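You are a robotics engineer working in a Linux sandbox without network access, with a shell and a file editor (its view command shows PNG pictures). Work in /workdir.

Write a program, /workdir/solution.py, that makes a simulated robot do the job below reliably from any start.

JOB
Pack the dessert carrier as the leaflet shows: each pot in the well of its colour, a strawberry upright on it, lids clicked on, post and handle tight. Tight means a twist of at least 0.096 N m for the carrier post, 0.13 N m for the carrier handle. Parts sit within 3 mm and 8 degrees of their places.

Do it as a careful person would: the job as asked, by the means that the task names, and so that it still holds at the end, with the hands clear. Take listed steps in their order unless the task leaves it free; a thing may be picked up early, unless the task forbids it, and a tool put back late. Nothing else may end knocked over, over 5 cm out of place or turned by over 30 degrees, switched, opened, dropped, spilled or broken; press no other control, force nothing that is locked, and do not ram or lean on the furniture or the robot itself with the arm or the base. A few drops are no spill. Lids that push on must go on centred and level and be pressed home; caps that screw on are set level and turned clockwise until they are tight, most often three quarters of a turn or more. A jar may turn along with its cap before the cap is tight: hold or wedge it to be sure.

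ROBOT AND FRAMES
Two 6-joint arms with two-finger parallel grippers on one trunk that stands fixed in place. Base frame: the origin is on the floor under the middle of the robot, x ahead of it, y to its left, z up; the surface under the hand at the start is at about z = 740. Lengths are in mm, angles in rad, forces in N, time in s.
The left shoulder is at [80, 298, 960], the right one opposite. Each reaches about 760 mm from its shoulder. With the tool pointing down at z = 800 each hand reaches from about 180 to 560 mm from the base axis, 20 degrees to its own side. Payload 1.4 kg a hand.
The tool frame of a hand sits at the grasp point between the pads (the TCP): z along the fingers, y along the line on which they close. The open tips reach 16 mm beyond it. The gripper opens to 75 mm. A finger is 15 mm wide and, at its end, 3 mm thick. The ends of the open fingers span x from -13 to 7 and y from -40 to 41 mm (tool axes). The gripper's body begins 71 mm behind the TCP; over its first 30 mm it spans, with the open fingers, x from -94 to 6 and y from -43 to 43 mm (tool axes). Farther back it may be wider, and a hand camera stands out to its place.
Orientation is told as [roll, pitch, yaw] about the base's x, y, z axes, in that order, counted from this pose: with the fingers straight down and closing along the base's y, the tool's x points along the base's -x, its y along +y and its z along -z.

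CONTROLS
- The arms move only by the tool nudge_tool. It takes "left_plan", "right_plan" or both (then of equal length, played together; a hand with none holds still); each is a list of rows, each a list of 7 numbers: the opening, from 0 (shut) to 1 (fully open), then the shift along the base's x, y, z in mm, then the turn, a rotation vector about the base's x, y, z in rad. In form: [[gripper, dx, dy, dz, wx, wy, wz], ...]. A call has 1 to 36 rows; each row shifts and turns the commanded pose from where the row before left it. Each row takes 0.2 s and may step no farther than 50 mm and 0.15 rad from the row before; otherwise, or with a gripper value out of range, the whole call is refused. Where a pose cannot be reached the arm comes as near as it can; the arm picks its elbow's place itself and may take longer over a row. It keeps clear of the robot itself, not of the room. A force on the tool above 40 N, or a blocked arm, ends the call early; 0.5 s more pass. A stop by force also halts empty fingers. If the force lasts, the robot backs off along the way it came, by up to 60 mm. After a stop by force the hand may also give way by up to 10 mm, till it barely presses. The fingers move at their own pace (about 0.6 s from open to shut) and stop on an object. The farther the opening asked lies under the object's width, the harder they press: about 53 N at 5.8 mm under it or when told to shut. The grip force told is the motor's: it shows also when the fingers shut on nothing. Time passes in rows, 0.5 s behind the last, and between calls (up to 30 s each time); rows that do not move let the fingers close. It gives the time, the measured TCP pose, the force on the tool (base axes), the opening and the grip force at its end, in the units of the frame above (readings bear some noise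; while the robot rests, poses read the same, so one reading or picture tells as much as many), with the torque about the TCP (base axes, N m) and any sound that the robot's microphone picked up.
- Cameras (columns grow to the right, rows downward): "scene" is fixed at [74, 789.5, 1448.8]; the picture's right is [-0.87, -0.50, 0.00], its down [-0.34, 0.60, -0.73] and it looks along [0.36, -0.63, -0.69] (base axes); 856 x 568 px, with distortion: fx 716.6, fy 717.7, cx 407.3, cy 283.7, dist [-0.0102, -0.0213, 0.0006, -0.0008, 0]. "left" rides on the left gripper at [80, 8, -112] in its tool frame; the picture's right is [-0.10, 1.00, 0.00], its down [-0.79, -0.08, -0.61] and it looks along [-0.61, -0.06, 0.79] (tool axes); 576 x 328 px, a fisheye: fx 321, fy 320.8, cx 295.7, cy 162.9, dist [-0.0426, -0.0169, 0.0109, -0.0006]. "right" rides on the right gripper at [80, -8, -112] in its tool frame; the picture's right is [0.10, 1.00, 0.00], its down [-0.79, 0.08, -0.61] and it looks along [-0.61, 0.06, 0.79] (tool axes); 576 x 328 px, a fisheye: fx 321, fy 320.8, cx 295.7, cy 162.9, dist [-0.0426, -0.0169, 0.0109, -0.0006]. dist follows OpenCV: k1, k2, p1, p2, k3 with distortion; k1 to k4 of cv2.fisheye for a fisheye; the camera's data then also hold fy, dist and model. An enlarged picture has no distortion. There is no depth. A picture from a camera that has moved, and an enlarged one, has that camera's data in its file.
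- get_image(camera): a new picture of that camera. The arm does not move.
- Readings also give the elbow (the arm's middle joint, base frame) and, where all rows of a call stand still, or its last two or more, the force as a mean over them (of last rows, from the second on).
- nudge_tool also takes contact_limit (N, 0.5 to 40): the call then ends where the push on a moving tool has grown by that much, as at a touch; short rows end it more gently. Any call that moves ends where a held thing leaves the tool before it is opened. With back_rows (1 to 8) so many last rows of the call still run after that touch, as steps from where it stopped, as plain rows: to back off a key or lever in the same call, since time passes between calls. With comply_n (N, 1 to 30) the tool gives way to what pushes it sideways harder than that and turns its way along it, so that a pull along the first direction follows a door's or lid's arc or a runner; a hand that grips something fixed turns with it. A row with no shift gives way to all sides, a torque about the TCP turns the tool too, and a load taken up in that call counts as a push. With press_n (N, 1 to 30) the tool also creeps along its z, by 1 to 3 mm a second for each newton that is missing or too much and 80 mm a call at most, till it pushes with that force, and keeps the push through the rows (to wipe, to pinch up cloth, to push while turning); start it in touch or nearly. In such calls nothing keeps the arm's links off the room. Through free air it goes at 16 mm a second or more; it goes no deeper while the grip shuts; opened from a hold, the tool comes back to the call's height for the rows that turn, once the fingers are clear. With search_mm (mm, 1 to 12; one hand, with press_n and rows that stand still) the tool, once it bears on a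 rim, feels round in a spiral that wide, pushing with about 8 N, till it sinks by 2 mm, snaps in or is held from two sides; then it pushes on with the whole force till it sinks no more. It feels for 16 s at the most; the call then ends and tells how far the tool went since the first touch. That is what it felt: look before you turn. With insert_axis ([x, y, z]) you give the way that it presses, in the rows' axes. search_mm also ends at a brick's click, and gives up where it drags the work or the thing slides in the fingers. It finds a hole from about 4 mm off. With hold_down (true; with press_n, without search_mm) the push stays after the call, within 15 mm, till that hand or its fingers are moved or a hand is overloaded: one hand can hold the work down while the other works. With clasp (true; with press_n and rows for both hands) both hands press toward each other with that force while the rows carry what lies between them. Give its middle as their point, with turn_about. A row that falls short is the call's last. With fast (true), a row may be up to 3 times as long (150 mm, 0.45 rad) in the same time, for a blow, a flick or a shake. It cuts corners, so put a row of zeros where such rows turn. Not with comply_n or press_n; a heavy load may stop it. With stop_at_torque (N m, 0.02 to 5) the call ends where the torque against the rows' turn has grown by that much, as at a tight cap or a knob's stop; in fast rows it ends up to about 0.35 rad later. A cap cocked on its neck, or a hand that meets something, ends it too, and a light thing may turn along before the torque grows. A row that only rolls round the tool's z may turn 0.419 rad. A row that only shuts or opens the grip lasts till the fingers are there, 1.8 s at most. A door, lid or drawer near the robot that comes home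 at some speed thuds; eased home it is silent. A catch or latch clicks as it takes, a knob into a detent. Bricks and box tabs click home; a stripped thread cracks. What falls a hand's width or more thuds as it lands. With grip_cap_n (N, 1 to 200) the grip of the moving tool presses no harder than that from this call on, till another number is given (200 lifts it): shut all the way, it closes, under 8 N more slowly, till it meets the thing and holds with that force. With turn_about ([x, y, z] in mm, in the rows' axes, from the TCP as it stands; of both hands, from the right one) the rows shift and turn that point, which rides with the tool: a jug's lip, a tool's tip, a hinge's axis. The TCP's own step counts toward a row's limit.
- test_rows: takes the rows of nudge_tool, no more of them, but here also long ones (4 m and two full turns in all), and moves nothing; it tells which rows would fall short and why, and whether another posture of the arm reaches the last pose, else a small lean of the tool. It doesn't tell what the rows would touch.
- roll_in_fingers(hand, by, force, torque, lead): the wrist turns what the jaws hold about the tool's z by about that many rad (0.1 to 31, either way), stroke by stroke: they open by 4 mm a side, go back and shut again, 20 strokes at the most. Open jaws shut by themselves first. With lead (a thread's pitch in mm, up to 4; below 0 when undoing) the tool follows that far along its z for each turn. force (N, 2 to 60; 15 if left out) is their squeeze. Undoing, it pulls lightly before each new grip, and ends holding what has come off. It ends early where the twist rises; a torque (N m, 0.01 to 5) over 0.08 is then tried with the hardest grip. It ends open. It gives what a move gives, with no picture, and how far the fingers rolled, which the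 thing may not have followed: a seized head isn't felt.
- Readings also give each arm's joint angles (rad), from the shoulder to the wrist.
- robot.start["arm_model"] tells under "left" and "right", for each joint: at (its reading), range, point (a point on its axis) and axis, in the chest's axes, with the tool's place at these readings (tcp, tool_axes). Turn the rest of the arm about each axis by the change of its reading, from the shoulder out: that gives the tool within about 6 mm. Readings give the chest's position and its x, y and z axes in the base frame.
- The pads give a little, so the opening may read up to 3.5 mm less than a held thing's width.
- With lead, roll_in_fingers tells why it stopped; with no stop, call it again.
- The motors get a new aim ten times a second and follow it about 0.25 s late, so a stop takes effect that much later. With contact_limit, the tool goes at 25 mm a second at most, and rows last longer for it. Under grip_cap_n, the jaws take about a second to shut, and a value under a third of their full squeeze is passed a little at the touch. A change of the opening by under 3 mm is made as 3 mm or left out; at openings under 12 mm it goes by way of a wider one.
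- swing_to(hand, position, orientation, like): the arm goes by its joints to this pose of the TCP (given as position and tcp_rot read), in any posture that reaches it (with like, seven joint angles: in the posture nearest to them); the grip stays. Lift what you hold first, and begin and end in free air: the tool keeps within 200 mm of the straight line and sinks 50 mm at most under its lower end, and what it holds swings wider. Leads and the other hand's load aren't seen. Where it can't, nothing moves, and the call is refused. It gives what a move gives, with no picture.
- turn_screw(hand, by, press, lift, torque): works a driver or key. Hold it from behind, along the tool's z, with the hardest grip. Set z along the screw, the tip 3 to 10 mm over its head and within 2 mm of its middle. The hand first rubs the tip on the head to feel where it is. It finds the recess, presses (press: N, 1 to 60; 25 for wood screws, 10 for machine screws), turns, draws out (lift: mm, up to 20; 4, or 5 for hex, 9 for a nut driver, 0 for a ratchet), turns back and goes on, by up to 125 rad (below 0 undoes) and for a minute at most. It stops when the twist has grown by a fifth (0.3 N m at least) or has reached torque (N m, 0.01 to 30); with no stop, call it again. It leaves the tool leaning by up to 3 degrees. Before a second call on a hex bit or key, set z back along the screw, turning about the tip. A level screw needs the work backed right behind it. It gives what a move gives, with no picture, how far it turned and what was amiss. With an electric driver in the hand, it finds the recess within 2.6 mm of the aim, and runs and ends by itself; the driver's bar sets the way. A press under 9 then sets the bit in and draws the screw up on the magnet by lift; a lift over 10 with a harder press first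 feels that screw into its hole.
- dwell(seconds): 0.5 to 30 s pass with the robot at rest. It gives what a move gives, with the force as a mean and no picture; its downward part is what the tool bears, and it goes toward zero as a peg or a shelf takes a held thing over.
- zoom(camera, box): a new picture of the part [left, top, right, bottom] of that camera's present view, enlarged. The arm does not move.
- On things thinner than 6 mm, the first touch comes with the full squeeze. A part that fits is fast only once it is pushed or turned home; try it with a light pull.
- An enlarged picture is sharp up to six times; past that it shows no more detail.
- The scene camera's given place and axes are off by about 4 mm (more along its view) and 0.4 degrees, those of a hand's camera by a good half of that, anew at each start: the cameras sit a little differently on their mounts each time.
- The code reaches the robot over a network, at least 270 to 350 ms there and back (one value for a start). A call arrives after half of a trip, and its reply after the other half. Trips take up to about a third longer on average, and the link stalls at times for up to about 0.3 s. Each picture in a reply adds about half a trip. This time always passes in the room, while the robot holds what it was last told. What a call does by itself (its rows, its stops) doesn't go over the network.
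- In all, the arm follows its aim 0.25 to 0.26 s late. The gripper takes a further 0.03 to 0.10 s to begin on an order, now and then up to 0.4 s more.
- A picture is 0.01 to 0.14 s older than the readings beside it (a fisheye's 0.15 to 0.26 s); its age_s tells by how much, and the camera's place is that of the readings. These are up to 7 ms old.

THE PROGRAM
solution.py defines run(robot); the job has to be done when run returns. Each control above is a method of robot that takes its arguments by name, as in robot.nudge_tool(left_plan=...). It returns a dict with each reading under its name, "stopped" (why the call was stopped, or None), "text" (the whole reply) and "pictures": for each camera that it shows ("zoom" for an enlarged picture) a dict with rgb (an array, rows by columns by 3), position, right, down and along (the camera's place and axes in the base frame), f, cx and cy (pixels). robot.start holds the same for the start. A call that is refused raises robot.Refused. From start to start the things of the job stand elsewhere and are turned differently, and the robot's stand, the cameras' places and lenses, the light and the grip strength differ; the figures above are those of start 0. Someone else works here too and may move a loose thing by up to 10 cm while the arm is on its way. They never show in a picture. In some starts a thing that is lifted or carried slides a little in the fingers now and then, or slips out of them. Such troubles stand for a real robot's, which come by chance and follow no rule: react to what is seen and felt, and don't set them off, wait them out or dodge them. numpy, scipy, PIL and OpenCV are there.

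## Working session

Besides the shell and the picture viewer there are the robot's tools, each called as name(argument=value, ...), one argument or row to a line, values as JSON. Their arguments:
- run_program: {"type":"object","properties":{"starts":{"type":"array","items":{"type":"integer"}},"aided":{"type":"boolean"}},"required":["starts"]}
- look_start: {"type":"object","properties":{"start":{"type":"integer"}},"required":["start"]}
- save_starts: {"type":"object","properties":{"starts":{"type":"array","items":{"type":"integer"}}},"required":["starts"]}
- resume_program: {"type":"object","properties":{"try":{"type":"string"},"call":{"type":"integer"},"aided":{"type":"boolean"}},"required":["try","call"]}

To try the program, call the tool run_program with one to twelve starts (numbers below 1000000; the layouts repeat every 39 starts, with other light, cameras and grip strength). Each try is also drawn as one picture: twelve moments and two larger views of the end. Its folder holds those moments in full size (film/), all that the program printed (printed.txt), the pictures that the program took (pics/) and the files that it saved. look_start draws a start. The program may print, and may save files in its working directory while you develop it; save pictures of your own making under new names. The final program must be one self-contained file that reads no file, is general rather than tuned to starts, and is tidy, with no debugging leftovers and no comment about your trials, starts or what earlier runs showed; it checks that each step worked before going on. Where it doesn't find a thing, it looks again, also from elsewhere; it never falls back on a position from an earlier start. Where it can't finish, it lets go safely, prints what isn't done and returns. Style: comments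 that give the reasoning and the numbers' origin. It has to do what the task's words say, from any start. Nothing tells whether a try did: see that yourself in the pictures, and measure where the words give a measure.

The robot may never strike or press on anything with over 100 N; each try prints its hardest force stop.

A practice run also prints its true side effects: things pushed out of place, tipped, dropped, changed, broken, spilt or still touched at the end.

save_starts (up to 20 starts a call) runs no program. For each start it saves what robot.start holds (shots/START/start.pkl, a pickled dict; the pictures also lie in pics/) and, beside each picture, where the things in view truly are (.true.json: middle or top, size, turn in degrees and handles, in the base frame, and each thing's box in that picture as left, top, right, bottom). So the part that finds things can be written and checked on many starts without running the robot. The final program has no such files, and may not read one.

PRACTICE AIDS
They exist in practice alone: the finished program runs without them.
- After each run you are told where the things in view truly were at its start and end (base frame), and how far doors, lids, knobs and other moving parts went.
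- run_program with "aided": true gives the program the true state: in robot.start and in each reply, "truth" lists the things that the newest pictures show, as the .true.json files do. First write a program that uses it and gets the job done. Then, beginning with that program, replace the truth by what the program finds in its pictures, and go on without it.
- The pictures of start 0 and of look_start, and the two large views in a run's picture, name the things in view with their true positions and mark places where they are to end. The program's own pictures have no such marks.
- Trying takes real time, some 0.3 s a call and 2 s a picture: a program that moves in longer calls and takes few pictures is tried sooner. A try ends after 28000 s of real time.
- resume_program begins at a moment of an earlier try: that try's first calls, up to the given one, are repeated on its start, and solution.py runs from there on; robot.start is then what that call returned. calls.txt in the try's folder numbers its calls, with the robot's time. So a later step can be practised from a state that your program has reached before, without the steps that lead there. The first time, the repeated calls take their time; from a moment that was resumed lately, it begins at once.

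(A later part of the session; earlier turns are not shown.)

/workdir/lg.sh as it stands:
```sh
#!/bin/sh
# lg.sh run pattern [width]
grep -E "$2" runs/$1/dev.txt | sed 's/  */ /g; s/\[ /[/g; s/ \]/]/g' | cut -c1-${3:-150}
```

run_program(
  starts=[44,46,47,48,49,69,62,40,41,45],
  aided=true,
)

```text
start 44: the program ran to its end; ended at 534 s after 223 calls; force stops 0; side effects: fc post on the floor; picture: runs/025_start44/film.png
truly, at the start (base frame, mm): carrier base middle [443.0, 56.0, 754.0], turned -149.0 degrees; strawberry fluff pot middle [251.0, 124.0, 770.0], turned -115.0 degrees; small strawberry middle [483.0, 381.0, 755.0], turned 88.0 degrees; lemon fluff pot middle [365.0, 304.0, 770.0], turned -156.0 degrees; small strawberry middle [182.0, 99.0, 755.0], turned -2.0 degrees; chocolate fluff pot middle [638.0, 262.0, 770.0], turned 120.0 degrees; small strawberry middle [378.0, 395.0, 755.0], turned 27.0 degrees; blueberry fluff pot middle [297.0, 549.0, 770.0], turned -140.0 degrees; small strawberry middle [299.0, 314.0, 750.0], turned -93.0 degrees; cool pack middle [482.0, 453.0, 774.0], turned -54.0 degrees; keeper disc middle [471.0, -181.0, 749.0], turned -96.0 degrees; dome lid middle [347.0, -418.0, 759.0], turned -135.0 degrees; dome lid middle [213.0, -234.0, 759.0], turned -94.0 degrees; dome lid middle [242.0, 34.0, 759.0], turned 176.0 degrees; dome lid middle [253.0, -139.0, 759.0], turned -108.0 degrees; carrier post middle [244.0, -324.0, 808.0], turned -90.0 degrees
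truly, at the end (base frame, mm): carrier base middle [443.0, 56.0, 754.0], turned -149.0 degrees; strawberry fluff pot middle [484.0, 51.0, 798.0], turned -158.0 degrees; small strawberry middle [479.0, 345.0, 751.0], turned -98.0 degrees; lemon fluff pot middle [365.0, 304.0, 770.0], turned -156.0 degrees; small strawberry middle [182.0, 99.0, 755.0], turned -2.0 degrees; chocolate fluff pot middle [752.0, 324.0, 767.0], turned -103.0 degrees; small strawberry middle [415.0, 430.0, 750.0], turned -86.0 degrees; blueberry fluff pot middle [297.0, 549.0, 770.0], turned -140.0 degrees; small strawberry middle [299.0, 314.0, 750.0], turned -93.0 degrees; cool pack middle [609.0, 133.0, 767.0], turned -5.0 degrees; keeper disc middle [471.0, -181.0, 749.0], turned -96.0 degrees; dome lid middle [385.0, -402.0, 759.0], turned 149.0 degrees; dome lid middle [213.0, -234.0, 759.0], turned -94.0 degrees; dome lid middle [242.0, 34.0, 759.0], turned 176.0 degrees; dome lid middle [326.0, -218.0, 759.0], turned -170.0 degrees; carrier post middle [112.0, -350.0, 9.0], turned 114.0 degrees
The carrier is packed.
real 494 cpu 46 calls 224 MB 228

start 46: the program ran to its end; ended at 501 s after 210 calls; force stops 0; side effects: fc lid2 on the floor; fc berry3 on the floor; picture: runs/025_start46/film.png
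truly, at the start (base frame, mm): carrier base middle [424.0, 50.0, 754.0], turned -90.0 degrees; strawberry fluff pot middle [381.0, 239.0, 770.0], turned -172.0 degrees; small strawberry middle [337.0, 533.0, 755.0], turned 42.0 degrees; lemon fluff pot middle [561.0, 241.0, 770.0], turned 179.0 degrees; small strawberry middle [227.0, 372.0, 755.0], turned -117.0 degrees; chocolate fluff pot middle [425.0, 464.0, 770.0], turned 52.0 degrees; small strawberry middle [581.0, 155.0, 755.0], turned 17.0 degrees; blueberry fluff pot middle [530.0, 373.0, 770.0], turned 58.0 degrees; small strawberry middle [290.0, 172.0, 755.0], turned 81.0 degrees; cool pack middle [397.0, 375.0, 774.0], turned 3.0 degrees; keeper disc middle [534.0, -175.0, 749.0], turned -90.0 degrees; dome lid middle [365.0, -109.0, 759.0], turned -88.0 degrees; dome lid middle [364.0, -189.0, 759.0], turned -3.0 degrees; dome lid middle [262.0, 66.0, 759.0], turned -27.0 degrees; dome lid middle [270.0, -70.0, 759.0], turned -167.0 degrees; carrier post middle [355.0, -320.0, 808.0], turned -97.0 degrees
truly, at the end (base frame, mm): carrier base middle [424.0, 50.0, 754.0], turned -90.0 degrees; strawberry fluff pot middle [379.0, 244.0, 770.0], turned -174.0 degrees; small strawberry middle [231.0, 446.0, 750.0], turned -135.0 degrees; lemon fluff pot middle [566.0, 240.0, 770.0], turned 179.0 degrees; small strawberry middle [227.0, 372.0, 755.0], turned -117.0 degrees; chocolate fluff pot middle [425.0, 464.0, 770.0], turned 52.0 degrees; small strawberry middle [581.0, 155.0, 755.0], turned 17.0 degrees; blueberry fluff pot middle [554.0, 383.0, 770.0], turned 62.0 degrees; cool pack middle [439.0, 220.0, 767.0], turned 124.0 degrees; keeper disc middle [534.0, -175.0, 749.0], turned -90.0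 degrees; dome lid middle [365.0, -109.0, 759.0], turned -88.0 degrees; dome lid middle [364.0, -189.0, 759.0], turned -3.0 degrees; dome lid middle [609.0, -16.0, 759.0], turned -52.0 degrees; carrier post middle [200.0, -129.0, 749.0], turned -60.0 degrees; carrier handle middle [477.0, -358.0, 759.0], turned 28.0 degrees; fruit slate middle [294.0, 325.0, 743.0], turned -90.0 degrees
The carrier is packed.
real 471 cpu 46 calls 211 MB 225

start 47: the program ran to its end; ended at 561 s after 241 calls; force stops 0; side effects: none; picture: runs/025_start47/film.png
truly, at the start (base frame, mm): carrier base middle [375.0, -35.0, 754.0], turned -55.0 degrees; strawberry fluff pot middle [319.0, 392.0, 770.0], turned 106.0 degrees; small strawberry middle [405.0, 167.0, 755.0], turned 113.0 degrees; lemon fluff pot middle [532.0, 290.0, 770.0], turned -57.0 degrees; small strawberry middle [331.0, 208.0, 761.0], turned -43.0 degrees; chocolate fluff pot middle [530.0, 202.0, 770.0], turned 109.0 degrees; small strawberry middle [406.0, 347.0, 755.0], turned 98.0 degrees; blueberry fluff pot middle [566.0, 83.0, 770.0], turned -14.0 degrees; small strawberry middle [240.0, 144.0, 755.0], turned 15.0 degrees; cool pack middle [466.0, 431.0, 774.0], turned -56.0 degrees; keeper disc middle [560.0, -286.0, 749.0], turned -91.0 degrees; dome lid middle [241.0, -230.0, 759.0], turned 107.0 degrees; dome lid middle [282.0, -340.0, 759.0], turned -97.0 degrees; dome lid middle [380.0, -216.0, 759.0], turned -90.0 degrees; dome lid middle [405.0, -320.0, 759.0], turned 50.0 degrees; carrier post middle [358.0, -481.0, 808.0], turned -71.0 degrees
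truly, at the end (base frame, mm): carrier base middle [375.0, -35.0, 754.0], turned -55.0 degrees; strawberry fluff pot middle [291.0, 370.0, 770.0], turned 111.0 degrees; small strawberry middle [406.0, 166.0, 755.0], turned 116.0 degrees; lemon fluff pot middle [545.0, 270.0, 770.0], turned -51.0 degrees; small strawberry middle [347.0, 132.0, 753.0], turned 81.0 degrees; chocolate fluff pot middle [530.0, 202.0, 770.0], turned 109.0 degrees; small strawberry middle [406.0, 347.0, 755.0], turned 98.0 degrees; blueberry fluff pot middle [564.0, 83.0, 770.0], turned -14.0 degrees; small strawberry middle [216.0, 215.0, 752.0], turned 25.0 degrees; cool pack middle [499.0, 336.0, 767.0], turned 33.0 degrees; keeper disc middle [560.0, -286.0, 749.0], turned -91.0 degrees; dome lid middle [232.0, -238.0, 759.0], turned 105.0 degrees; dome lid middle [282.0, -341.0, 759.0], turned -98.0 degrees; dome lid middle [403.0, -186.0, 759.0], turned -96.0 degrees; dome lid middle [313.0, -287.0, 759.0], turned 51.0 degrees; carrier post middle [255.0, -204.0, 749.0], turned -137.0 degrees
The carrier is packed.
real 522 cpu 53 calls 242 MB 230

start 48: the program ran to its end; ended at 492 s after 209 calls; force stops 0; side effects: fc post on the floor; picture: runs/025_start48/film.png
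truly, at the start (base frame, mm): carrier base middle [410.0, -34.0, 754.0], turned -93.0 degrees; strawberry fluff pot middle [559.0, 314.0, 770.0], turned -58.0 degrees; small strawberry middle [572.0, 199.0, 755.0], turned 103.0 degrees; lemon fluff pot middle [412.0, 286.0, 770.0], turned -98.0 degrees; small strawberry middle [267.0, 46.0, 755.0], turned 15.0 degrees; chocolate fluff pot middle [581.0, 18.0, 770.0], turned -57.0 degrees; small strawberry middle [517.0, 229.0, 755.0], turned -72.0 degrees; blueberry fluff pot middle [431.0, 171.0, 770.0], turned 113.0 degrees; small strawberry middle [230.0, 244.0, 755.0], turned -111.0 degrees; cool pack middle [418.0, 378.0, 774.0], turned -96.0 degrees; keeper disc middle [541.0, -260.0, 749.0], turned -89.0 degrees; dome lid middle [251.0, -215.0, 759.0], turned -32.0 degrees; dome lid middle [390.0, -264.0, 759.0], turned 125.0 degrees; dome lid middle [265.0, -333.0, 759.0], turned -31.0 degrees; dome lid middle [592.0, -95.0, 759.0], turned -9.0 degrees; carrier post middle [356.0, -434.0, 808.0], turned -104.0 degrees
truly, at the end (base frame, mm): carrier base middle [410.0, -34.0, 754.0], turned -93.0 degrees; strawberry fluff pot middle [623.0, 393.0, 767.0], turned -68.0 degrees; small strawberry middle [572.0, 199.0, 755.0], turned 103.0 degrees; lemon fluff pot middle [395.0, 275.0, 770.0], turned -92.0 degrees; small strawberry middle [267.0, 126.0, 759.0], turned 7.0 degrees; chocolate fluff pot middle [581.0, 18.0, 770.0], turned -57.0 degrees; small strawberry middle [478.0, 111.0, 753.0], turned 40.0 degrees; blueberry fluff pot middle [431.0, 171.0, 770.0], turned 113.0 degrees; small strawberry middle [230.0, 244.0, 755.0], turned -111.0 degrees; cool pack middle [380.0, -51.0, 794.0], turned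 151.0 degrees; keeper disc middle [541.0, -260.0, 749.0], turned -89.0 degrees; dome lid middle [252.0, -214.0, 759.0], turned -32.0 degrees; dome lid middle [393.0, -273.0, 759.0], turned 128.0 degrees; dome lid middle [265.0, -333.0, 759.0], turned -31.0 degrees; dome lid middle [592.0, -95.0, 759.0], turned -9.0 degrees; carrier handle middle [420.0, -447.0, 759.0], turned 0.0 degrees
The carrier is packed.
real 470 cpu 42 calls 210 MB 228

start 49: the program ran to its end; ended at 491 s after 212 calls; force stops 0; side effects: none; picture: runs/025_start49/film.png
truly, at the start (base frame, mm): carrier base middle [294.0, 18.0, 754.0], turned -149.0 degrees; strawberry fluff pot middle [510.0, -44.0, 770.0], turned 32.0 degrees; small strawberry middle [418.0, 344.0, 755.0], turned -140.0 degrees; lemon fluff pot middle [553.0, 351.0, 770.0], turned 82.0 degrees; small strawberry middle [493.0, 163.0, 755.0], turned -47.0 degrees; chocolate fluff pot middle [338.0, 303.0, 770.0], turned 53.0 degrees; small strawberry middle [484.0, 438.0, 755.0], turned 79.0 degrees; blueberry fluff pot middle [474.0, 53.0, 770.0], turned 21.0 degrees; small strawberry middle [444.0, 212.0, 755.0], turned -91.0 degrees; cool pack middle [290.0, 464.0, 774.0], turned -175.0 degrees; keeper disc middle [540.0, -196.0, 749.0], turned -90.0 degrees; dome lid middle [230.0, -242.0, 759.0], turned -133.0 degrees; dome lid middle [234.0, -496.0, 759.0], turned 47.0 degrees; dome lid middle [374.0, -254.0, 759.0], turned -80.0 degrees; dome lid middle [507.0, -416.0, 759.0], turned 99.0 degrees; carrier post middle [244.0, -370.0, 808.0], turned -90.0 degrees
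truly, at the end (base frame, mm): carrier base middle [294.0, 18.0, 754.0], turned -149.0 degrees; strawberry fluff pot middle [510.0, -44.0, 770.0], turned 32.0 degrees; small strawberry middle [418.0, 344.0, 755.0], turned -140.0 degrees; lemon fluff pot middle [237.0, 52.0, 794.0], turned 12.0 degrees; small strawberry middle [493.0, 163.0, 755.0], turned -47.0 degrees; chocolate fluff pot middle [337.0, 275.0, 770.0], turned 52.0 degrees; small strawberry middle [413.0, 504.0, 755.0], turned 165.0 degrees; blueberry fluff pot middle [474.0, 53.0, 770.0], turned 21.0 degrees; small strawberry middle [317.0, -6.0, 771.0], turned 179.0 degrees; cool pack middle [380.0, 406.0, 767.0], turned -123.0 degrees; keeper disc middle [540.0, -196.0, 749.0], turned -90.0 degrees; dome lid middle [230.0, -242.0, 759.0], turned -133.0 degrees; dome lid middle [234.0, -496.0, 759.0], turned 47.0 degrees; dome lid middle [425.0, -181.0, 759.0], turned -55.0 degrees; dome lid middle [508.0, -416.0, 759.0], turned 99.0 degrees; carrier post middle [254.0, -356.0, 808.0], turned -100.0 degrees
The carrier is packed.
real 476 cpu 42 calls 213 MB 227

start 69: the program ran to its end; ended at 440 s after 198 calls; force stops 0; side effects: none; picture: runs/025_start69/film.png
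truly, at the start (base frame, mm): carrier base middle [429.0, 33.0, 754.0], turned -91.0 degrees; strawberry fluff pot middle [378.0, 553.0, 770.0], turned -102.0 degrees; small strawberry middle [356.0, 477.0, 755.0], turned 144.0 degrees; lemon fluff pot middle [654.0, 370.0, 770.0], turned 11.0 degrees; small strawberry middle [410.0, 403.0, 755.0], turned 19.0 degrees; chocolate fluff pot middle [568.0, 207.0, 770.0], turned 136.0 degrees; small strawberry middle [410.0, 264.0, 755.0], turned 166.0 degrees; blueberry fluff pot middle [425.0, 184.0, 770.0], turned -24.0 degrees; small strawberry middle [550.0, 409.0, 755.0], turned 1.0 degrees; cool pack middle [475.0, 508.0, 774.0], turned -125.0 degrees; keeper disc middle [536.0, -165.0, 749.0], turned -89.0 degrees; dome lid middle [275.0, 55.0, 759.0], turned 6.0 degrees; dome lid middle [380.0, -428.0, 759.0], turned -19.0 degrees; dome lid middle [350.0, -144.0, 759.0], turned -111.0 degrees; dome lid middle [270.0, -37.0, 759.0], turned -21.0 degrees; carrier post middle [294.0, -320.0, 808.0], turned -90.0 degrees
truly, at the end (base frame, mm): carrier base middle [429.0, 33.0, 754.0], turned -91.0 degrees; strawberry fluff pot middle [396.0, 620.0, 770.0], turned -96.0 degrees; small strawberry middle [356.0, 478.0, 755.0], turned 144.0 degrees; lemon fluff pot middle [654.0, 370.0, 770.0], turned 11.0 degrees; small strawberry middle [410.0, 403.0, 755.0], turned 19.0 degrees; chocolate fluff pot middle [568.0, 207.0, 770.0], turned 136.0 degrees; small strawberry middle [410.0, 264.0, 755.0], turned 166.0 degrees; blueberry fluff pot middle [370.0, 184.0, 770.0], turned -25.0 degrees; small strawberry middle [551.0, 407.0, 755.0], turned 0.0 degrees; cool pack middle [455.0, 499.0, 774.0], turned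 -125.0 degrees; keeper disc middle [536.0, -165.0, 749.0], turned -89.0 degrees; dome lid middle [300.0, 69.0, 759.0], turned 6.0 degrees; dome lid middle [319.0, -499.0, 759.0], turned -52.0 degrees; dome lid middle [350.0, -144.0, 759.0], turned -111.0 degrees; dome lid middle [270.0, -37.0, 759.0], turned -21.0 degrees; carrier post middle [211.0, -195.0, 749.0], turned 110.0 degrees
The carrier is packed.
real 410 cpu 43 calls 199 MB 224

start 62: the program ran to its end; ended at 574 s after 242 calls; force stops 0; side effects: none; picture: runs/025_start62/film.png
truly, at the start (base frame, mm): carrier base middle [326.0, 66.0, 754.0], turned 109.0 degrees; strawberry fluff pot middle [432.0, 336.0, 770.0], turned -47.0 degrees; small strawberry middle [439.0, 501.0, 755.0], turned -112.0 degrees; lemon fluff pot middle [520.0, 318.0, 770.0], turned -106.0 degrees; small strawberry middle [430.0, 242.0, 755.0], turned -165.0 degrees; chocolate fluff pot middle [508.0, 214.0, 770.0], turned -130.0 degrees; small strawberry middle [551.0, 108.0, 755.0], turned -69.0 degrees; blueberry fluff pot middle [335.0, 295.0, 770.0], turned 12.0 degrees; small strawberry middle [219.0, 225.0, 761.0], turned 39.0 degrees; cool pack middle [257.0, 495.0, 774.0], turned 95.0 degrees; keeper disc middle [510.0, -179.0, 749.0], turned -90.0 degrees; dome lid middle [260.0, -150.0, 759.0], turned 173.0 degrees; dome lid middle [454.0, -457.0, 759.0], turned 2.0 degrees; dome lid middle [345.0, -122.0, 759.0], turned 11.0 degrees; dome lid middle [544.0, 29.0, 759.0], turned 145.0 degrees; carrier post middle [331.0, -317.0, 808.0], turned -88.0 degrees
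truly, at the end (base frame, mm): carrier base middle [326.0, 66.0, 754.0], turned 109.0 degrees; strawberry fluff pot middle [366.0, 368.0, 767.0], turned -156.0 degrees; small strawberry middle [511.0, 470.0, 753.0], turned -128.0 degrees; lemon fluff pot middle [520.0, 318.0, 770.0], turned -106.0 degrees; small strawberry middle [382.0, 252.0, 753.0], turned -113.0 degrees; chocolate fluff pot middle [433.0, 180.0, 767.0], turned 89.0 degrees; small strawberry middle [551.0, 116.0, 750.0], turned 102.0 degrees; blueberry fluff pot middle [334.0, 295.0, 770.0], turned 11.0 degrees; small strawberry middle [219.0, 225.0, 761.0], turned 39.0 degrees; cool pack middle [284.0, 514.0, 767.0], turned 124.0 degrees; keeper disc middle [510.0, -179.0, 749.0], turned -90.0 degrees; dome lid middle [260.0, -150.0, 759.0], turned 173.0 degrees; dome lid middle [474.0, -494.0, 759.0], turned 2.0 degrees; dome lid middle [434.0, -73.0, 766.0], turned -128.0 degrees; dome lid middle [544.0, 29.0, 759.0], turned 145.0 degrees; carrier post middle [360.0, 76.0, 764.0], turned -51.0 degrees
The carrier is packed.
real 510 cpu 43 calls 243 MB 239

start 40: the program ran to its end; ended at 660 s after 276 calls; force stops 0; side effects: none; picture: runs/025_start40/film.png
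truly, at the start (base frame, mm): carrier base middle [363.0, 88.0, 754.0], turned -88.0 degrees; strawberry fluff pot middle [248.0, 574.0, 770.0], turned -8.0 degrees; small strawberry middle [389.0, 510.0, 755.0], turned -51.0 degrees; lemon fluff pot middle [524.0, 298.0, 770.0], turned 71.0 degrees; small strawberry middle [347.0, 458.0, 755.0], turned 175.0 degrees; chocolate fluff pot middle [410.0, 253.0, 770.0], turned -18.0 degrees; small strawberry middle [350.0, 345.0, 755.0], turned 62.0 degrees; blueberry fluff pot middle [529.0, 105.0, 770.0], turned 41.0 degrees; small strawberry middle [210.0, 177.0, 755.0], turned 49.0 degrees; cool pack middle [462.0, 442.0, 774.0], turned 11.0 degrees; keeper disc middle [497.0, -133.0, 749.0], turned -91.0 degrees; dome lid middle [241.0, -150.0, 759.0], turned -69.0 degrees; dome lid middle [240.0, -378.0, 759.0], turned 10.0 degrees; dome lid middle [356.0, -84.0, 759.0], turned -95.0 degrees; dome lid middle [200.0, 89.0, 759.0], turned -36.0 degrees; carrier post middle [242.0, -278.0, 809.0], turned -94.0 degrees
truly, at the end (base frame, mm): carrier base middle [363.0, 88.0, 754.0], turned -88.0 degrees; strawberry fluff pot middle [248.0, 574.0, 770.0], turned -8.0 degrees; small strawberry middle [389.0, 510.0, 755.0], turned -51.0 degrees; lemon fluff pot middle [524.0, 298.0, 770.0], turned 71.0 degrees; small strawberry middle [347.0, 458.0, 755.0], turned 175.0 degrees; chocolate fluff pot middle [410.0, 253.0, 770.0], turned -18.0 degrees; small strawberry middle [350.0, 345.0, 755.0], turned 62.0 degrees; blueberry fluff pot middle [529.0, 105.0, 770.0], turned 41.0 degrees; small strawberry middle [210.0, 177.0, 755.0], turned 49.0 degrees; cool pack middle [362.0, 88.0, 789.0], turned -48.0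 degrees; keeper disc middle [497.0, -133.0, 749.0], turned -91.0 degrees; dome lid middle [241.0, -150.0, 759.0], turned -69.0 degrees; dome lid middle [240.0, -378.0, 759.0], turned 10.0 degrees; dome lid middle [356.0, -84.0, 759.0], turned -95.0 degrees; dome lid middle [200.0, 89.0, 759.0], turned -36.0 degrees; carrier post middle [363.0, 88.0, 816.0], turned -53.0 degrees
The carrier is packed.
real 622 cpu 67 calls 277 MB 239

start 41: the program ran to its end; ended at 566 s after 267 calls; force stops 0; side effects: none; picture: runs/025_start41/film.png
truly, at the start (base frame, mm): carrier base middle [466.0, -43.0, 754.0], turned -87.0 degrees; strawberry fluff pot middle [619.0, -35.0, 770.0], turned 166.0 degrees; small strawberry middle [630.0, 261.0, 755.0], turned 112.0 degrees; lemon fluff pot middle [481.0, 231.0, 770.0], turned -100.0 degrees; small strawberry middle [315.0, 45.0, 755.0], turned -132.0 degrees; chocolate fluff pot middle [471.0, 122.0, 770.0], turned 20.0 degrees; small strawberry middle [511.0, 346.0, 755.0], turned -56.0 degrees; blueberry fluff pot middle [460.0, 420.0, 770.0], turned -91.0 degrees; small strawberry middle [297.0, -89.0, 755.0], turned -156.0 degrees; cool pack middle [611.0, 172.0, 774.0], turned -132.0 degrees; keeper disc middle [588.0, -255.0, 749.0], turned -91.0 degrees; dome lid middle [328.0, -236.0, 759.0], turned 174.0 degrees; dome lid middle [382.0, -541.0, 759.0], turned -159.0 degrees; dome lid middle [639.0, -119.0, 759.0], turned 0.0 degrees; dome lid middle [450.0, -322.0, 759.0], turned -73.0 degrees; carrier post middle [344.0, -420.0, 808.0], turned -90.0 degrees
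truly, at the end (base frame, mm): carrier base middle [466.0, -43.0, 754.0], turned -87.0 degrees; strawberry fluff pot middle [619.0, -35.0, 770.0], turned 166.0 degrees; small strawberry middle [630.0, 261.0, 755.0], turned 112.0 degrees; lemon fluff pot middle [421.0, -93.0, 785.0], turned -88.0 degrees; small strawberry middle [422.0, -94.0, 822.0], turned -122.0 degrees; chocolate fluff pot middle [515.0, -88.0, 785.0], turned 69.0 degrees; small strawberry middle [511.0, 346.0, 755.0], turned -56.0 degrees; blueberry fluff pot middle [460.0, 420.0, 770.0], turned -91.0 degrees; small strawberry middle [515.0, -87.0, 822.0], turned -123.0 degrees; cool pack middle [611.0, 172.0, 774.0], turned -132.0 degrees; keeper disc middle [588.0, -255.0, 749.0], turned -91.0 degrees; dome lid middle [515.0, -88.0, 826.0], turned -133.0 degrees; dome lid middle [421.0, -93.0, 826.0], turned -75.0 degrees; dome lid middle [639.0, -119.0, 759.0], turned 0.0 degrees; dome lid middle [450.0, -322.0, 759.0], turned -73.0 degrees; carrier post middle [344.0, -420.0, 808.0], turned -90.0 degrees
T 66 the yellow pot does not go all the way down
T 122 the strawberry is not well in its place
The carrier is packed.
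real 558 cpu 75 calls 268 MB 248

start 45: the program ran to its end; ended at 606 s after 267 calls; force stops 0; side effects: none; picture: runs/025_start45/film.png
truly, at the start (base frame, mm): carrier base middle [477.0, 65.0, 754.0], turned -123.0 degrees; strawberry fluff pot middle [377.0, 296.0, 770.0], turned 27.0 degrees; small strawberry middle [396.0, 420.0, 755.0], turned 132.0 degrees; lemon fluff pot middle [291.0, 491.0, 770.0], turned 99.0 degrees; small strawberry middle [291.0, 183.0, 755.0], turned 1.0 degrees; chocolate fluff pot middle [603.0, 390.0, 770.0], turned -80.0 degrees; small strawberry middle [277.0, 122.0, 755.0], turned -86.0 degrees; blueberry fluff pot middle [497.0, 513.0, 770.0], turned -109.0 degrees; small strawberry middle [259.0, 415.0, 761.0], turned -7.0 degrees; cool pack middle [546.0, 270.0, 774.0], turned -29.0 degrees; keeper disc middle [543.0, -187.0, 749.0], turned -89.0 degrees; dome lid middle [284.0, -124.0, 759.0], turned -122.0 degrees; dome lid middle [289.0, -226.0, 759.0], turned -160.0 degrees; dome lid middle [289.0, -18.0, 759.0], turned -104.0 degrees; dome lid middle [387.0, -132.0, 759.0], turned -32.0 degrees; carrier post middle [372.0, -330.0, 808.0], turned -91.0 degrees
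truly, at the end (base frame, mm): carrier base middle [477.0, 65.0, 754.0], turned -123.0 degrees; strawberry fluff pot middle [377.0, 296.0, 770.0], turned 27.0 degrees; small strawberry middle [492.0, -6.0, 822.0], turned 158.0 degrees; lemon fluff pot middle [412.0, 52.0, 785.0], turned 57.0 degrees; small strawberry middle [291.0, 183.0, 755.0], turned 1.0 degrees; chocolate fluff pot middle [492.0, 1.0, 785.0], turned -86.0 degrees; small strawberry middle [277.0, 122.0, 755.0], turned -86.0 degrees; blueberry fluff pot middle [497.0, 513.0, 770.0], turned -109.0 degrees; small strawberry middle [410.0, 53.0, 822.0], turned -99.0 degrees; cool pack middle [546.0, 270.0, 774.0], turned -29.0 degrees; keeper disc middle [543.0, -187.0, 749.0], turned -89.0 degrees; dome lid middle [284.0, -124.0, 759.0], turned -122.0 degrees; dome lid middle [289.0, -226.0, 759.0], turned -160.0 degrees; dome lid middle [289.0, -18.0, 759.0], turned -104.0 degrees; dome lid middle [387.0, -132.0, 759.0], turned -32.0 degrees; carrier post middle [372.0, -330.0, 808.0], turned -91.0 degrees
T 113 the strawberry is not well in its place
T 191 the strawberry is not well in its place
T 266 the strawberry is not well in its place
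Stopped because the strawberry is not well in its place. Not done: put a strawberry on the brown pot; click a lid onto the yellow pot; click a lid onto the brown pot; draw the hands back.
real 598 cpu 92 calls 268 MB 262
```

```bash
cd /workdir; ./lg.sh 025_start45 'plan|hover|near|grip|held|base |aim|dip|CHECK|TROUBLE|put ' 170 | sed -n 18,140p
```

```text
78 grip brown pot 53.3 16.2 -0.8 [-0.11 -0.39 -0.65 0.03 0.11 -0.25]
79 put 0.1 31
81 held brown pot 0.74 35 [-0.95 0. -0.8 0.03 -0.15 -0.01] 0
81 base 0.8 130 [0.96 2.31 -0.51 0.1 -0.42 0.35] [0.42 0.59 0.57 0.28 0.2 0.24]
83 aim [4.63 -3.39]
84 aim [0.57 0.31]
85 dip [0. 0.] [0.78 0.17 0.44 0.23 0.43 0.1] [0.44 0.05 1.18]
90 base 0.85 165 [-0.87 -1.9 1.48 -0.25 -0.2 -0.46] [0.37 0.33 0.41 0.19 0.17 0.18]
90 CHECK brown pot 0.75 45 [-0.2 -0.37 -0.38 -0. 0.02 0.]
90 CKPT put the brown pot in its well None
90 plan strawberry [254.81 416.73 746.11] 0.1 0 0.26 7
92 hover strawberry [2.63 3.36 -0.14 0. 0. -0.]
94 near 0.72 29 [0.58 0.84 0.35 -0. 0. -0.]
100 grip strawberry 25.3 5.1 0.6 [-0.2 0.19 0.13 -0.04 0.07 0.1]
101 put -0.6 23
103 held strawberry 0.68 15 [-0. -0. -0.04 -0. 0.02 -0.] 0
103 base 0.88 215 [-0.42 -1.2 0.5 -0.11 0.05 -0.11] [0.41 0.2 0.46 0.19 0.21 0.16]
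105 aim [2.43 -0.19]
106 aim [-0.95 -0.09]
107 aim [-0.67 -0.02]
108 dip [0. 0.] [0.22 0.21 -1.77 0.64 0.29 -0.01] [-0.56 0.65 2.98]
112 base 0.88 263 [0.61 0.23 1.11 0.03 -0.06 0.07] [0.42 0.18 0.48 0.19 0.21 0.15]
112 CHECK strawberry 0.9 36 [-2.61 -0.83 -0.31 0.01 -0.01 -0.]
112 TROUBLE the strawberry is not well in its place
142 base 0.87 65 [1.48 -1.96 1.17 0. -0.05 0.4] [2.06 0.84 2.36 0.45 0.42 0.47]
142 base 0.72 181 [-1.59 -0.26 -1.51 0.08 0.05 0.21] [1.61 1.29 1.69 0.4 0.33 0.41]
142 base 0.82 166 [-3.38 -2.52 -1.09 0.08 0.01 -0.03] [1.28 1.49 1.77 0.38 0.34 0.46]
142 base 0.86 317 [-2.68 -0.96 -0.17 0.15 0.04 -0.18] [0.61 0.6 0.95 0.32 0.28 0.24]
142 base 0.77 178 [-1.41 0.66 -1.27 -0.02 0. 0.21] [1.25 1.17 1.52 0.36 0.35 0.37]
142 base 0.79 207 [-1.9 -0.73 -0.59 -0.01 0.11 -0.02] [1. 0.47 1.24 0.39 0.34 0.27]
142 base 0.8 269 [0.6 3.58 -0.25 0.06 -0.08 0.2] [0.92 0.86 1.3 0.34 0.32 0.29]
142 base 0.0 0 [0. 0. 0. 0. 0. 0.] [4. 4. 3. 0.46 0.46 1.72]
142 base 0.0 0 [0. 0. 0. 0. 0. 0.] [4. 4. 3. 0.46 0.46 1.72]
142 base 0.95 20 [0.75 3.16 1.86 -0.08 0. 0.27] [2.42 2.47 2.47 0.45 0.46 1.4]
142 base 0.71 232 [-0.79 1.85 -0.21 -0.01 -0.07 0.19] [0.76 1.18 1.2 0.26 0.3 0.3]
142 base 0.62 122 [0.27 0.61 2.01 0.08 -0.04 0.04] [1.55 1.96 1.85 0.36 0.38 0.52]
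142 base 0.72 236 [-0.34 1.56 1.09 0.12 -0.13 0.05] [1.04 0.98 1.27 0.28 0.31 0.31]
142 base 0.71 53 [3.39 -0.19 1.13 -0.04 0.01 0.13] [1.03 2.29 2.13 0.45 0.44 0.76]
142 base 0.05 10 [0.09 -0.92 -0.01 0. 0. -0.3] [3.98 1.86 3. 0.46 0.46 1.56]
142 base 0.71 179 [-1.25 -1.42 -1.13 0.11 0.04 -2.59] [1.63 1.3 1.72 0.4 0.33 0.42]
142 base 0.8 163 [0.44 -2.58 -0.26 0.08 0.16 3.56] [1.35 1.58 1.84 0.39 0.36 0.51]
142 base 0.86 317 [-2.02 1.58 -0.3 0.15 0. -3.15] [0.61 0.61 0.95 0.32 0.28 0.24]
142 base 0.74 172 [2.23 -3.66 -0.11 0.1 0.05 -2.61] [1.27 1.19 1.54 0.36 0.36 0.4]
142 base 0.8 210 [-1.1 1.79 -0.73 0.01 0.12 -2.91] [1.04 0.48 1.27 0.39 0.34 0.29]
142 base 0.79 265 [0.88 -1.45 0.23 0.14 -0.08 -2.74] [0.92 0.85 1.3 0.34 0.32 0.29]
142 base 0.07 19 [1.92 -0.47 1.23 0. 0.01 -0.08] [3.1 2.69 2.09 0.45 0.45 1.47]
142 base 0.71 232 [-0.25 0.55 -0.24 0.01 -0.05 -2.73] [0.76 1.18 1.2 0.26 0.3 0.3]
142 base 0.64 126 [0.9 0.1 1.42 0.12 0. -2.24] [1.51 2.04 1.87 0.36 0.38 0.57]
142 base 0.71 233 [0.3 0.33 0.98 0.18 -0.11 -2.83] [1.06 0.99 1.29 0.28 0.31 0.31]
142 base 0.0 0 [0.94 0.02 0.6 -0.02 0.02 0.2] [4. 4. 3. 0.46 0.46 1.72]
142 plan strawberry [407.58 49.39 807.19] 0.0 1 0.26 12
144 base 0.87 264 [0.85 2.16 0.08 0.09 -0.28 0.22] [0.35 0.3 0.45 0.19 0.19 0.18]
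144 hover strawberry [0.91 1.91 0. 0. -0. 0.22]
146 near 0.92 37 [-1.43 0.07 0.15 0. -0. -0.]
157 grip strawberry 27.6 3.7 0.9 [0.34 0.55 -4.49 0.29 -0.25 0.2]
158 put -0.6 21
160 held strawberry 0.81 22 [-1.39 0.25 -0.55 -0.04 -0.57 0.01] 0
160 base 0.87 223 [-0.44 0.04 1.89 0.07 -0.06 -0.01] [0.36 0.24 0.38 0.2 0.27 0.18]
162 aim [0.95 0.66]
163 aim [0.42 -0.11]
164 dip [0. 0.] [-1.6 0.24 -2.65 -0.45 0.45 -0.07] [-0.81 -0.55 3.35]
168 base 0.85 269 [0.7 -0.16 1.37 -0.02 -0.16 -0.18] [0.4 0.23 0.45 0.19 0.25 0.16]
168 CHECK strawberry 0.9 36 [0.23 1.94 -0.01 -0.02 0. 0.]
168 CKPT put a strawberry on the yellow pot None
168 plan strawberry [393.38 424.18 740.13] 0.4 0 0.4 2
171 hover strawberry [3.49 -1.08 -0.25 -0. -0. -0.]
173 near 0.82 33 [0.76 1.14 0.66 -0. 0. -0.]
178 grip strawberry 25.3 4.5 -0.0 [-1.25 -0.3 -0.19 -0. 0.24 0.03]
179 put 0.1 30
181 held strawberry 0.68 17 [-1.04 0.03 -0.3 -0. -0.19 -0.] 0
181 base 0.77 171 [1.19 0.65 0.89 -0.31 0.22 0.05] [0.39 0.34 0.41 0.2 0.18 0.19]
183 aim [1.98 0.]
184 aim [-0.36 1.16]
185 aim [0.5 0.49]
186 dip [0. 0.] [-1.61 0. -2.71 0.34 0.49 -0.03] [-1.36 0.72 3.01]
190 base 0.8 184 [0.03 -0.1 0.88 -0.1 -0.1 0.22] [0.47 0.29 0.55 0.22 0.22 0.23]
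190 CHECK strawberry 0.92 37 [-1.78 2.25 -1.46 -0.03 -0.02 -0.]
190 TROUBLE the strawberry is not well in its place
220 base 0.82 69 [1.6 -3.27 1.48 0.02 -0.06 0.33] [2.02 0.82 2.33 0.45 0.42 0.47]
220 base 0.69 179 [-0.69 -1.26 -1.02 0.07 0.05 0.11] [1.54 1.24 1.66 0.39 0.32 0.41]
220 base 0.79 167 [-2.99 -3.3 -0.94 0.09 0.08 -0.08] [1.29 1.51 1.79 0.38 0.35 0.46]
220 base 0.85 299 [-2.35 -2.93 -0.52 0.04 0.11 -0.45] [0.61 0.6 1. 0.33 0.29 0.24]
220 base 0.74 155 [-1.29 -0.45 -0.74 -0.01 0.07 0.02] [1.3 1.2 1.68 0.38 0.37 0.38]
220 base 0.79 208 [-1.71 -2.67 -0.38 0.04 0.04 -0.13] [0.99 0.46 1.22 0.39 0.33 0.28]
220 base 0.79 251 [0.61 2.4 -0.52 0.1 -0.02 0.01] [0.98 0.88 1.44 0.36 0.32 0.28]
220 base 0.0 0 [0. 0. 0. 0. 0. 0.] [4. 4. 3. 0.46 0.46 1.72]
220 base 0.0 0 [0. 0. 0. 0. 0. 0.] [4. 4. 3. 0.46 0.46 1.72]
220 base 0.95 18 [1.25 2.17 1.52 -0.07 0.01 0.32] [2.53 2.44 2.44 0.45 0.46 1.41]
220 base 0.71 218 [-0.77 0.65 0.55 -0.04 -0.05 0.05] [0.78 1.2 1.24 0.28 0.28 0.3]
220 base 0.64 150 [0.14 -0.63 0.42 0.04 -0.02 -0.14] [1.41 1.58 1.58 0.36 0.35 0.51]
220 base 0.66 129 [-0.05 0.34 1.46 0.13 -0.09 -0.23] [1.28 1.39 1.76 0.37 0.36 0.42]
220 base 0.63 67 [4.74 -2.18 1.19 0.03 -0.05 -0.32] [1.69 1.86 2.24 0.43 0.43 0.65]
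220 base 0.06 12 [0.08 -0.71 -0.01 0. 0. -0.43] [3.98 1.71 3. 0.46 0.46 1.53]
220 base 0.7 180 [-0.44 -1.01 -0.89 0.09 0.05 -2.58] [1.54 1.24 1.67 0.39 0.33 0.42]
220 base 0.74 157 [0.83 -2.04 -0.53 0.07 0.2 3.63] [1.35 1.6 1.84 0.39 0.35 0.5]
220 base 0.85 300 [-2.02 1.19 -0.72 0.04 0.05 -3.29] [0.61 0.6 1. 0.33 0.29 0.24]
220 base 0.72 148 [2.05 -3.32 0.38 0.09 0.08 -2.69] [1.33 1.22 1.73 0.38 0.38 0.39]
220 base 0.03 6 [-0.1 0.42 -0.14 -0.01 0. 0.04] [3.72 3.1 2.62 0.46 0.46 1.62]
220 base 0.78 248 [0.59 -1.07 -0.09 0.16 -0.02 -2.82] [0.98 0.88 1.44 0.36 0.32 0.28]
220 base 0.08 19 [2.33 -0.63 1.44 -0. 0.02 -0.03] [3.04 2.6 2.06 0.45 0.44 1.47]
220 base 0.71 219 [-0.68 0.8 0.7 -0.03 -0.01 -2.73] [0.76 1.18 1.23 0.28 0.28 0.3]
220 base 0.66 155 [-0.47 2.91 1.14 0.06 0.05 -2.67] [1.35 1.6 1.58 0.35 0.35 0.5]
220 base 0.64 126 [-2.44 -1.97 -0.08 0.19 -0.17 -2.59] [1.4 1.43 1.79 0.36 0.36 0.47]
220 base 0.0 0 [0.03 0.01 0.02 0. 0. -0.] [4. 4. 3. 0.46 0.46 1.72]
220 plan strawberry [484.71 -0.63 806.04] 0.2 1 0.4 4
222 base 0.78 186 [0.98 3.08 0.78 -0.16 -0.19 0.15] [0.34 0.45 0.48 0.21 0.21 0.21]
222 hover strawberry [1.15 3.11 0. 0. -0. 0.15]
224 near 0.78 31 [-1.65 1.09 -0.24 -0. -0. -0.]
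231 plan strawberry [484.2 3.56 805.8] 0.2 1 0.4 4
233 base 0.8 192 [1.3 -0.27 1.89 -0.07 -0.21 -0.38] [0.37 0.52 0.53 0.19 0.2 0.21]
233 hover strawberry [2.52 -1.42 0.24 0. 0. -0.38]
235 near 0.92 37 [-2.13 0.7 -0.16 -0. -0. -0.]
242 plan strawberry [484.6 2.84 805.88] 0.2 1 0.4 4
244 base 0.78 188 [-2.34 1.6 0.67 -0.1 -0.05 0.3] [0.34 0.43 0.46 0.19 0.21 0.21]
244 hover strawberry [0.13 0.95 0.16 0. 0. 0.3]
246 near 0.9 36 [-1.32 1.15 -0.23 -0. -0. 0.]
255 grip strawberry 25.1 6.4 -1.0 [-0.59 -0.56 -5.85 -0.54 -0.32 -0.04]
256 put -0.5 34
258 held strawberry 0.81 22 [-2.19 0.48 -1.23 -0.11 -0.53 0.04] 0
258 base 0.81 172 [2.22 -2.95 1.52 -0.04 -0.1 0.] [0.26 0.54 0.46 0.27 0.21 0.22]
260 aim [0.32 0.75]
261 dip [0. 0.] [-1.16 -1.45 -3.06 -0.43 0.54 -0.24] [-0.84 -0.69 3.57]
265 base 0.81 232 [1.24 0.29 1.49 -0.09 -0.14 -0.03] [0.22 0.53 0.5 0.23 0.19 0.17]
```

```bash
cd /workdir && cat dev.py dv.py | head -120
```

```text
import glob,pickle,time,json,os,sys
exec(''.join(open(f).read() for f in sorted(glob.glob('/workdir/src/*.py'))))
np.set_printoptions(linewidth=200,suppress=True,precision=2)
COL=dict(table=(170,140,110),white=(255,255,255),black=(0,0,0),grey=(110,110,110),yellow=(0,255,255),pink=(200,150,255),purple=(200,0,160),brown=(20,60,120),red=(0,0,255),blue=(255,60,0),wood=(90,170,210),green=(80,200,80),floor=(0,120,255))
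def classimg(v): return sum(v.classes[k][...,None]*np.array(c) /255 for k,c in COL.items()).astype(np.uint8)
def big(v,z=2): return cv2.resize(v.picture['rgb'][...,::-1].copy(),None,fx=z,fy=z,interpolation=cv2.INTER_CUBIC)
def dots(im,uv,z,col,r=12):
    for a in uv:
        if np.isfinite(a).all() and abs(a).max()<5000: cv2.circle(im,tuple(int(t) for t in((a+.5)*z-.5)*16),r,col,-1,cv2.LINE_AA,4)
def draw(f,z=2,k=0,im=None):
    v,fr=f.place(f.x)[k][:2]; im=big(v,z) if im is None else im
    for i,P,uv,n,c in f.seen:
        if i==k: dots(im,uv,z,(0,0,255),14); dots(im,v.pixels(apply(fr,P)),z,(0,255,0))
    return im
def sheet(ims,cols,path='/workdir/v/a.png'):
    h=max(i.shape[0] for i in ims); w=max(i.shape[1] for i in ims); ims=[np.pad(i,((0,h-i.shape[0]),(0,w-i.shape[1]),(0,0))) for i in ims]
    ims+=[ims[0]*0]*(-len(ims)%cols); cv2.imwrite(path,np.vstack([np.hstack(ims[i:i+cols]) for i in range(0,len(ims),cols)]))
class Still:
    class Refused(Exception): pass
    def __init__(s,st): s.start=st
    def get_image(s,camera): return s.start
def start(s): return pickle.load(open(f'/workdir/shots/{s}/start.pkl','rb'))
DEG=np.array([1,1,1,57.3,57.3,57.3])
def unp(p):
    f=open(p,'rb'); K=[]
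    while True:
        try: K.append(pickle.load(f))
        except Exception: return K[0] if K and isinstance(K[0],list) else K
def load(run,final=True):
    K=unp(f'/workdir/runs/{run}/keep.pkl'); st=pickle.load(open(f'/workdir/runs/{run}/log.pkl','rb'))[0][2]
    tr=[k for k in K if k[0]=='truth']; arms={h:Arm(Still(st),h) for h in('left','right')}; V=[]
    for k in K:
        if k[0]=='truth': continue
        tag,h,p,q,w,M,e,tab=k[:8]; a=arms[h]; a.mount=M; a.errors=tr[0][3][h=='right'] if tr else e
        v=View(p,a.tool(q)@M); v.arm,v.q,v.opening,v.tag,v.tab,v.more=a,q,w,tag,tab,k[8:]; a.mask(v); V.append(v)
    return V,(tr[0] if tr else None)
def crop(v,P,r=70,z=3,im=None):
    u=v.project(np.array(P)).astype(int); im=big(v,z) if im is None else im; im=np.pad(im,((r*z*2,)*2,(r*z*2,)*2,(0,0))); u=u.clip(0,[575,327])
    return im[(u[1]+r)*z:(u[1]+3*r)*z,(u[0]+r)*z:(u[0]+3*r)*z]
def tagxy(v): return eval(v.tag[v.tag.index('['):])

def history(run,name):
    L=pickle.load(open(f'/workdir/runs/{run}/log.pkl','rb')); a=Arm(Still(L[0][2]),name); C=a.forward(a.q); H=[]
    for i,(n,k,r) in enumerate(L):
        if n=='swing_to' and k['hand']==name: C=pose(k['position'],Rotation.from_euler('xyz',k['orientation']).as_matrix()@DOWN_AXES)
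        if n=='nudge_tool' and name+'_plan' in k:
            rows=[]
            for row in k[name+'_plan']: C=nudged(C,np.array(row[1:])); rows.append(a.backward(C))
            a.read(r); H.append((i,np.array(rows),a.q.copy(),a.width,a.force,a.torque))
    return a,H
def world(run,n):
    g=dict(globals()); L=pickle.load(open(f'/workdir/runs/{run}/log.pkl','rb'))
    KK=[BASE,POST,PACK,*POTS.values(),BERRY,LID,DISC,LAID_HANDLE,HANDLE]+[k for k in list(globals().values()) if isinstance(k,Kind)]
    class U(pickle.Unpickler):
        def persistent_load(s,p): return {'robot':lambda:Still(L[0][2]),'kind':lambda:KK[p[1]],'cls':lambda:globals()[p[1]],'none':lambda:None}[p[0]]()
    return U(open(f'/workdir/runs/{run}/ck_{n}.pkl','rb')).load()
def say(*a): pass
def keep(*a): pass
def show(W): print([(t.kind.name[:4],*map(int,t.frame[:3,3]),t.trust) for t in W.sighted])
import json,pickle,numpy as np,cv2
def truth(s):
    T={}
    for c in ('scene','left','right'):
        for t in json.load(open(f'shots/{s}/pics/000_{c}.true.json'))['things']:
            T[(t['name'],tuple(t['centre']))]=t
    return list(T.values())
def start(s): return pickle.load(open(f'shots/{s}/start.pkl','rb'))
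def proj(p,X):
    X=np.asarray(X,float)-np.array(p['position'])
    x,y,z=X@np.array(p['right']),X@np.array(p['down']),X@np.array(p['along'])
    m=p.get('model'); d=p.get('dist')
    if m=='fisheye':
        r=np.hypot(x,y); th=np.arctan2(r,z); t2=th*th
        k=th*(1+t2*(d[0]+t2*(d[1]+t2*(d[2]+t2*d[3]))))/np.maximum(r,1e-9); u,v=x*k,y*k
    else:
        u,v=x/z,y/z
        if m:
            r2=u*u+v*v; k=1+r2*(d[0]+r2*(d[1]+r2*d[4]))
            u,v=u*k+2*d[2]*u*v+d[3]*(r2+2*u*u),v*k+d[2]*(r2+2*v*v)+2*d[3]*u*v
    return np.stack([p['cx']+p['f']*u,p['cy']+p.get('fy',p['f'])*v],-1)
def top(p,z=740,x0=100,x1=950,y0=-800,y1=800,res=2.5):
    xs=np.arange(x1,x0,-res); ys=np.arange(y1,y0,-res)
    G=np.stack(list(np.meshgrid(xs,ys,indexing='ij'))+[np.full((len(xs),len(ys)),z)],-1)
    uv=proj(p,G).astype(np.float32)
    return cv2.remap(p['rgb'][...,::-1].copy(),uv[...,0],uv[...,1],cv2.INTER_LINEAR)
```

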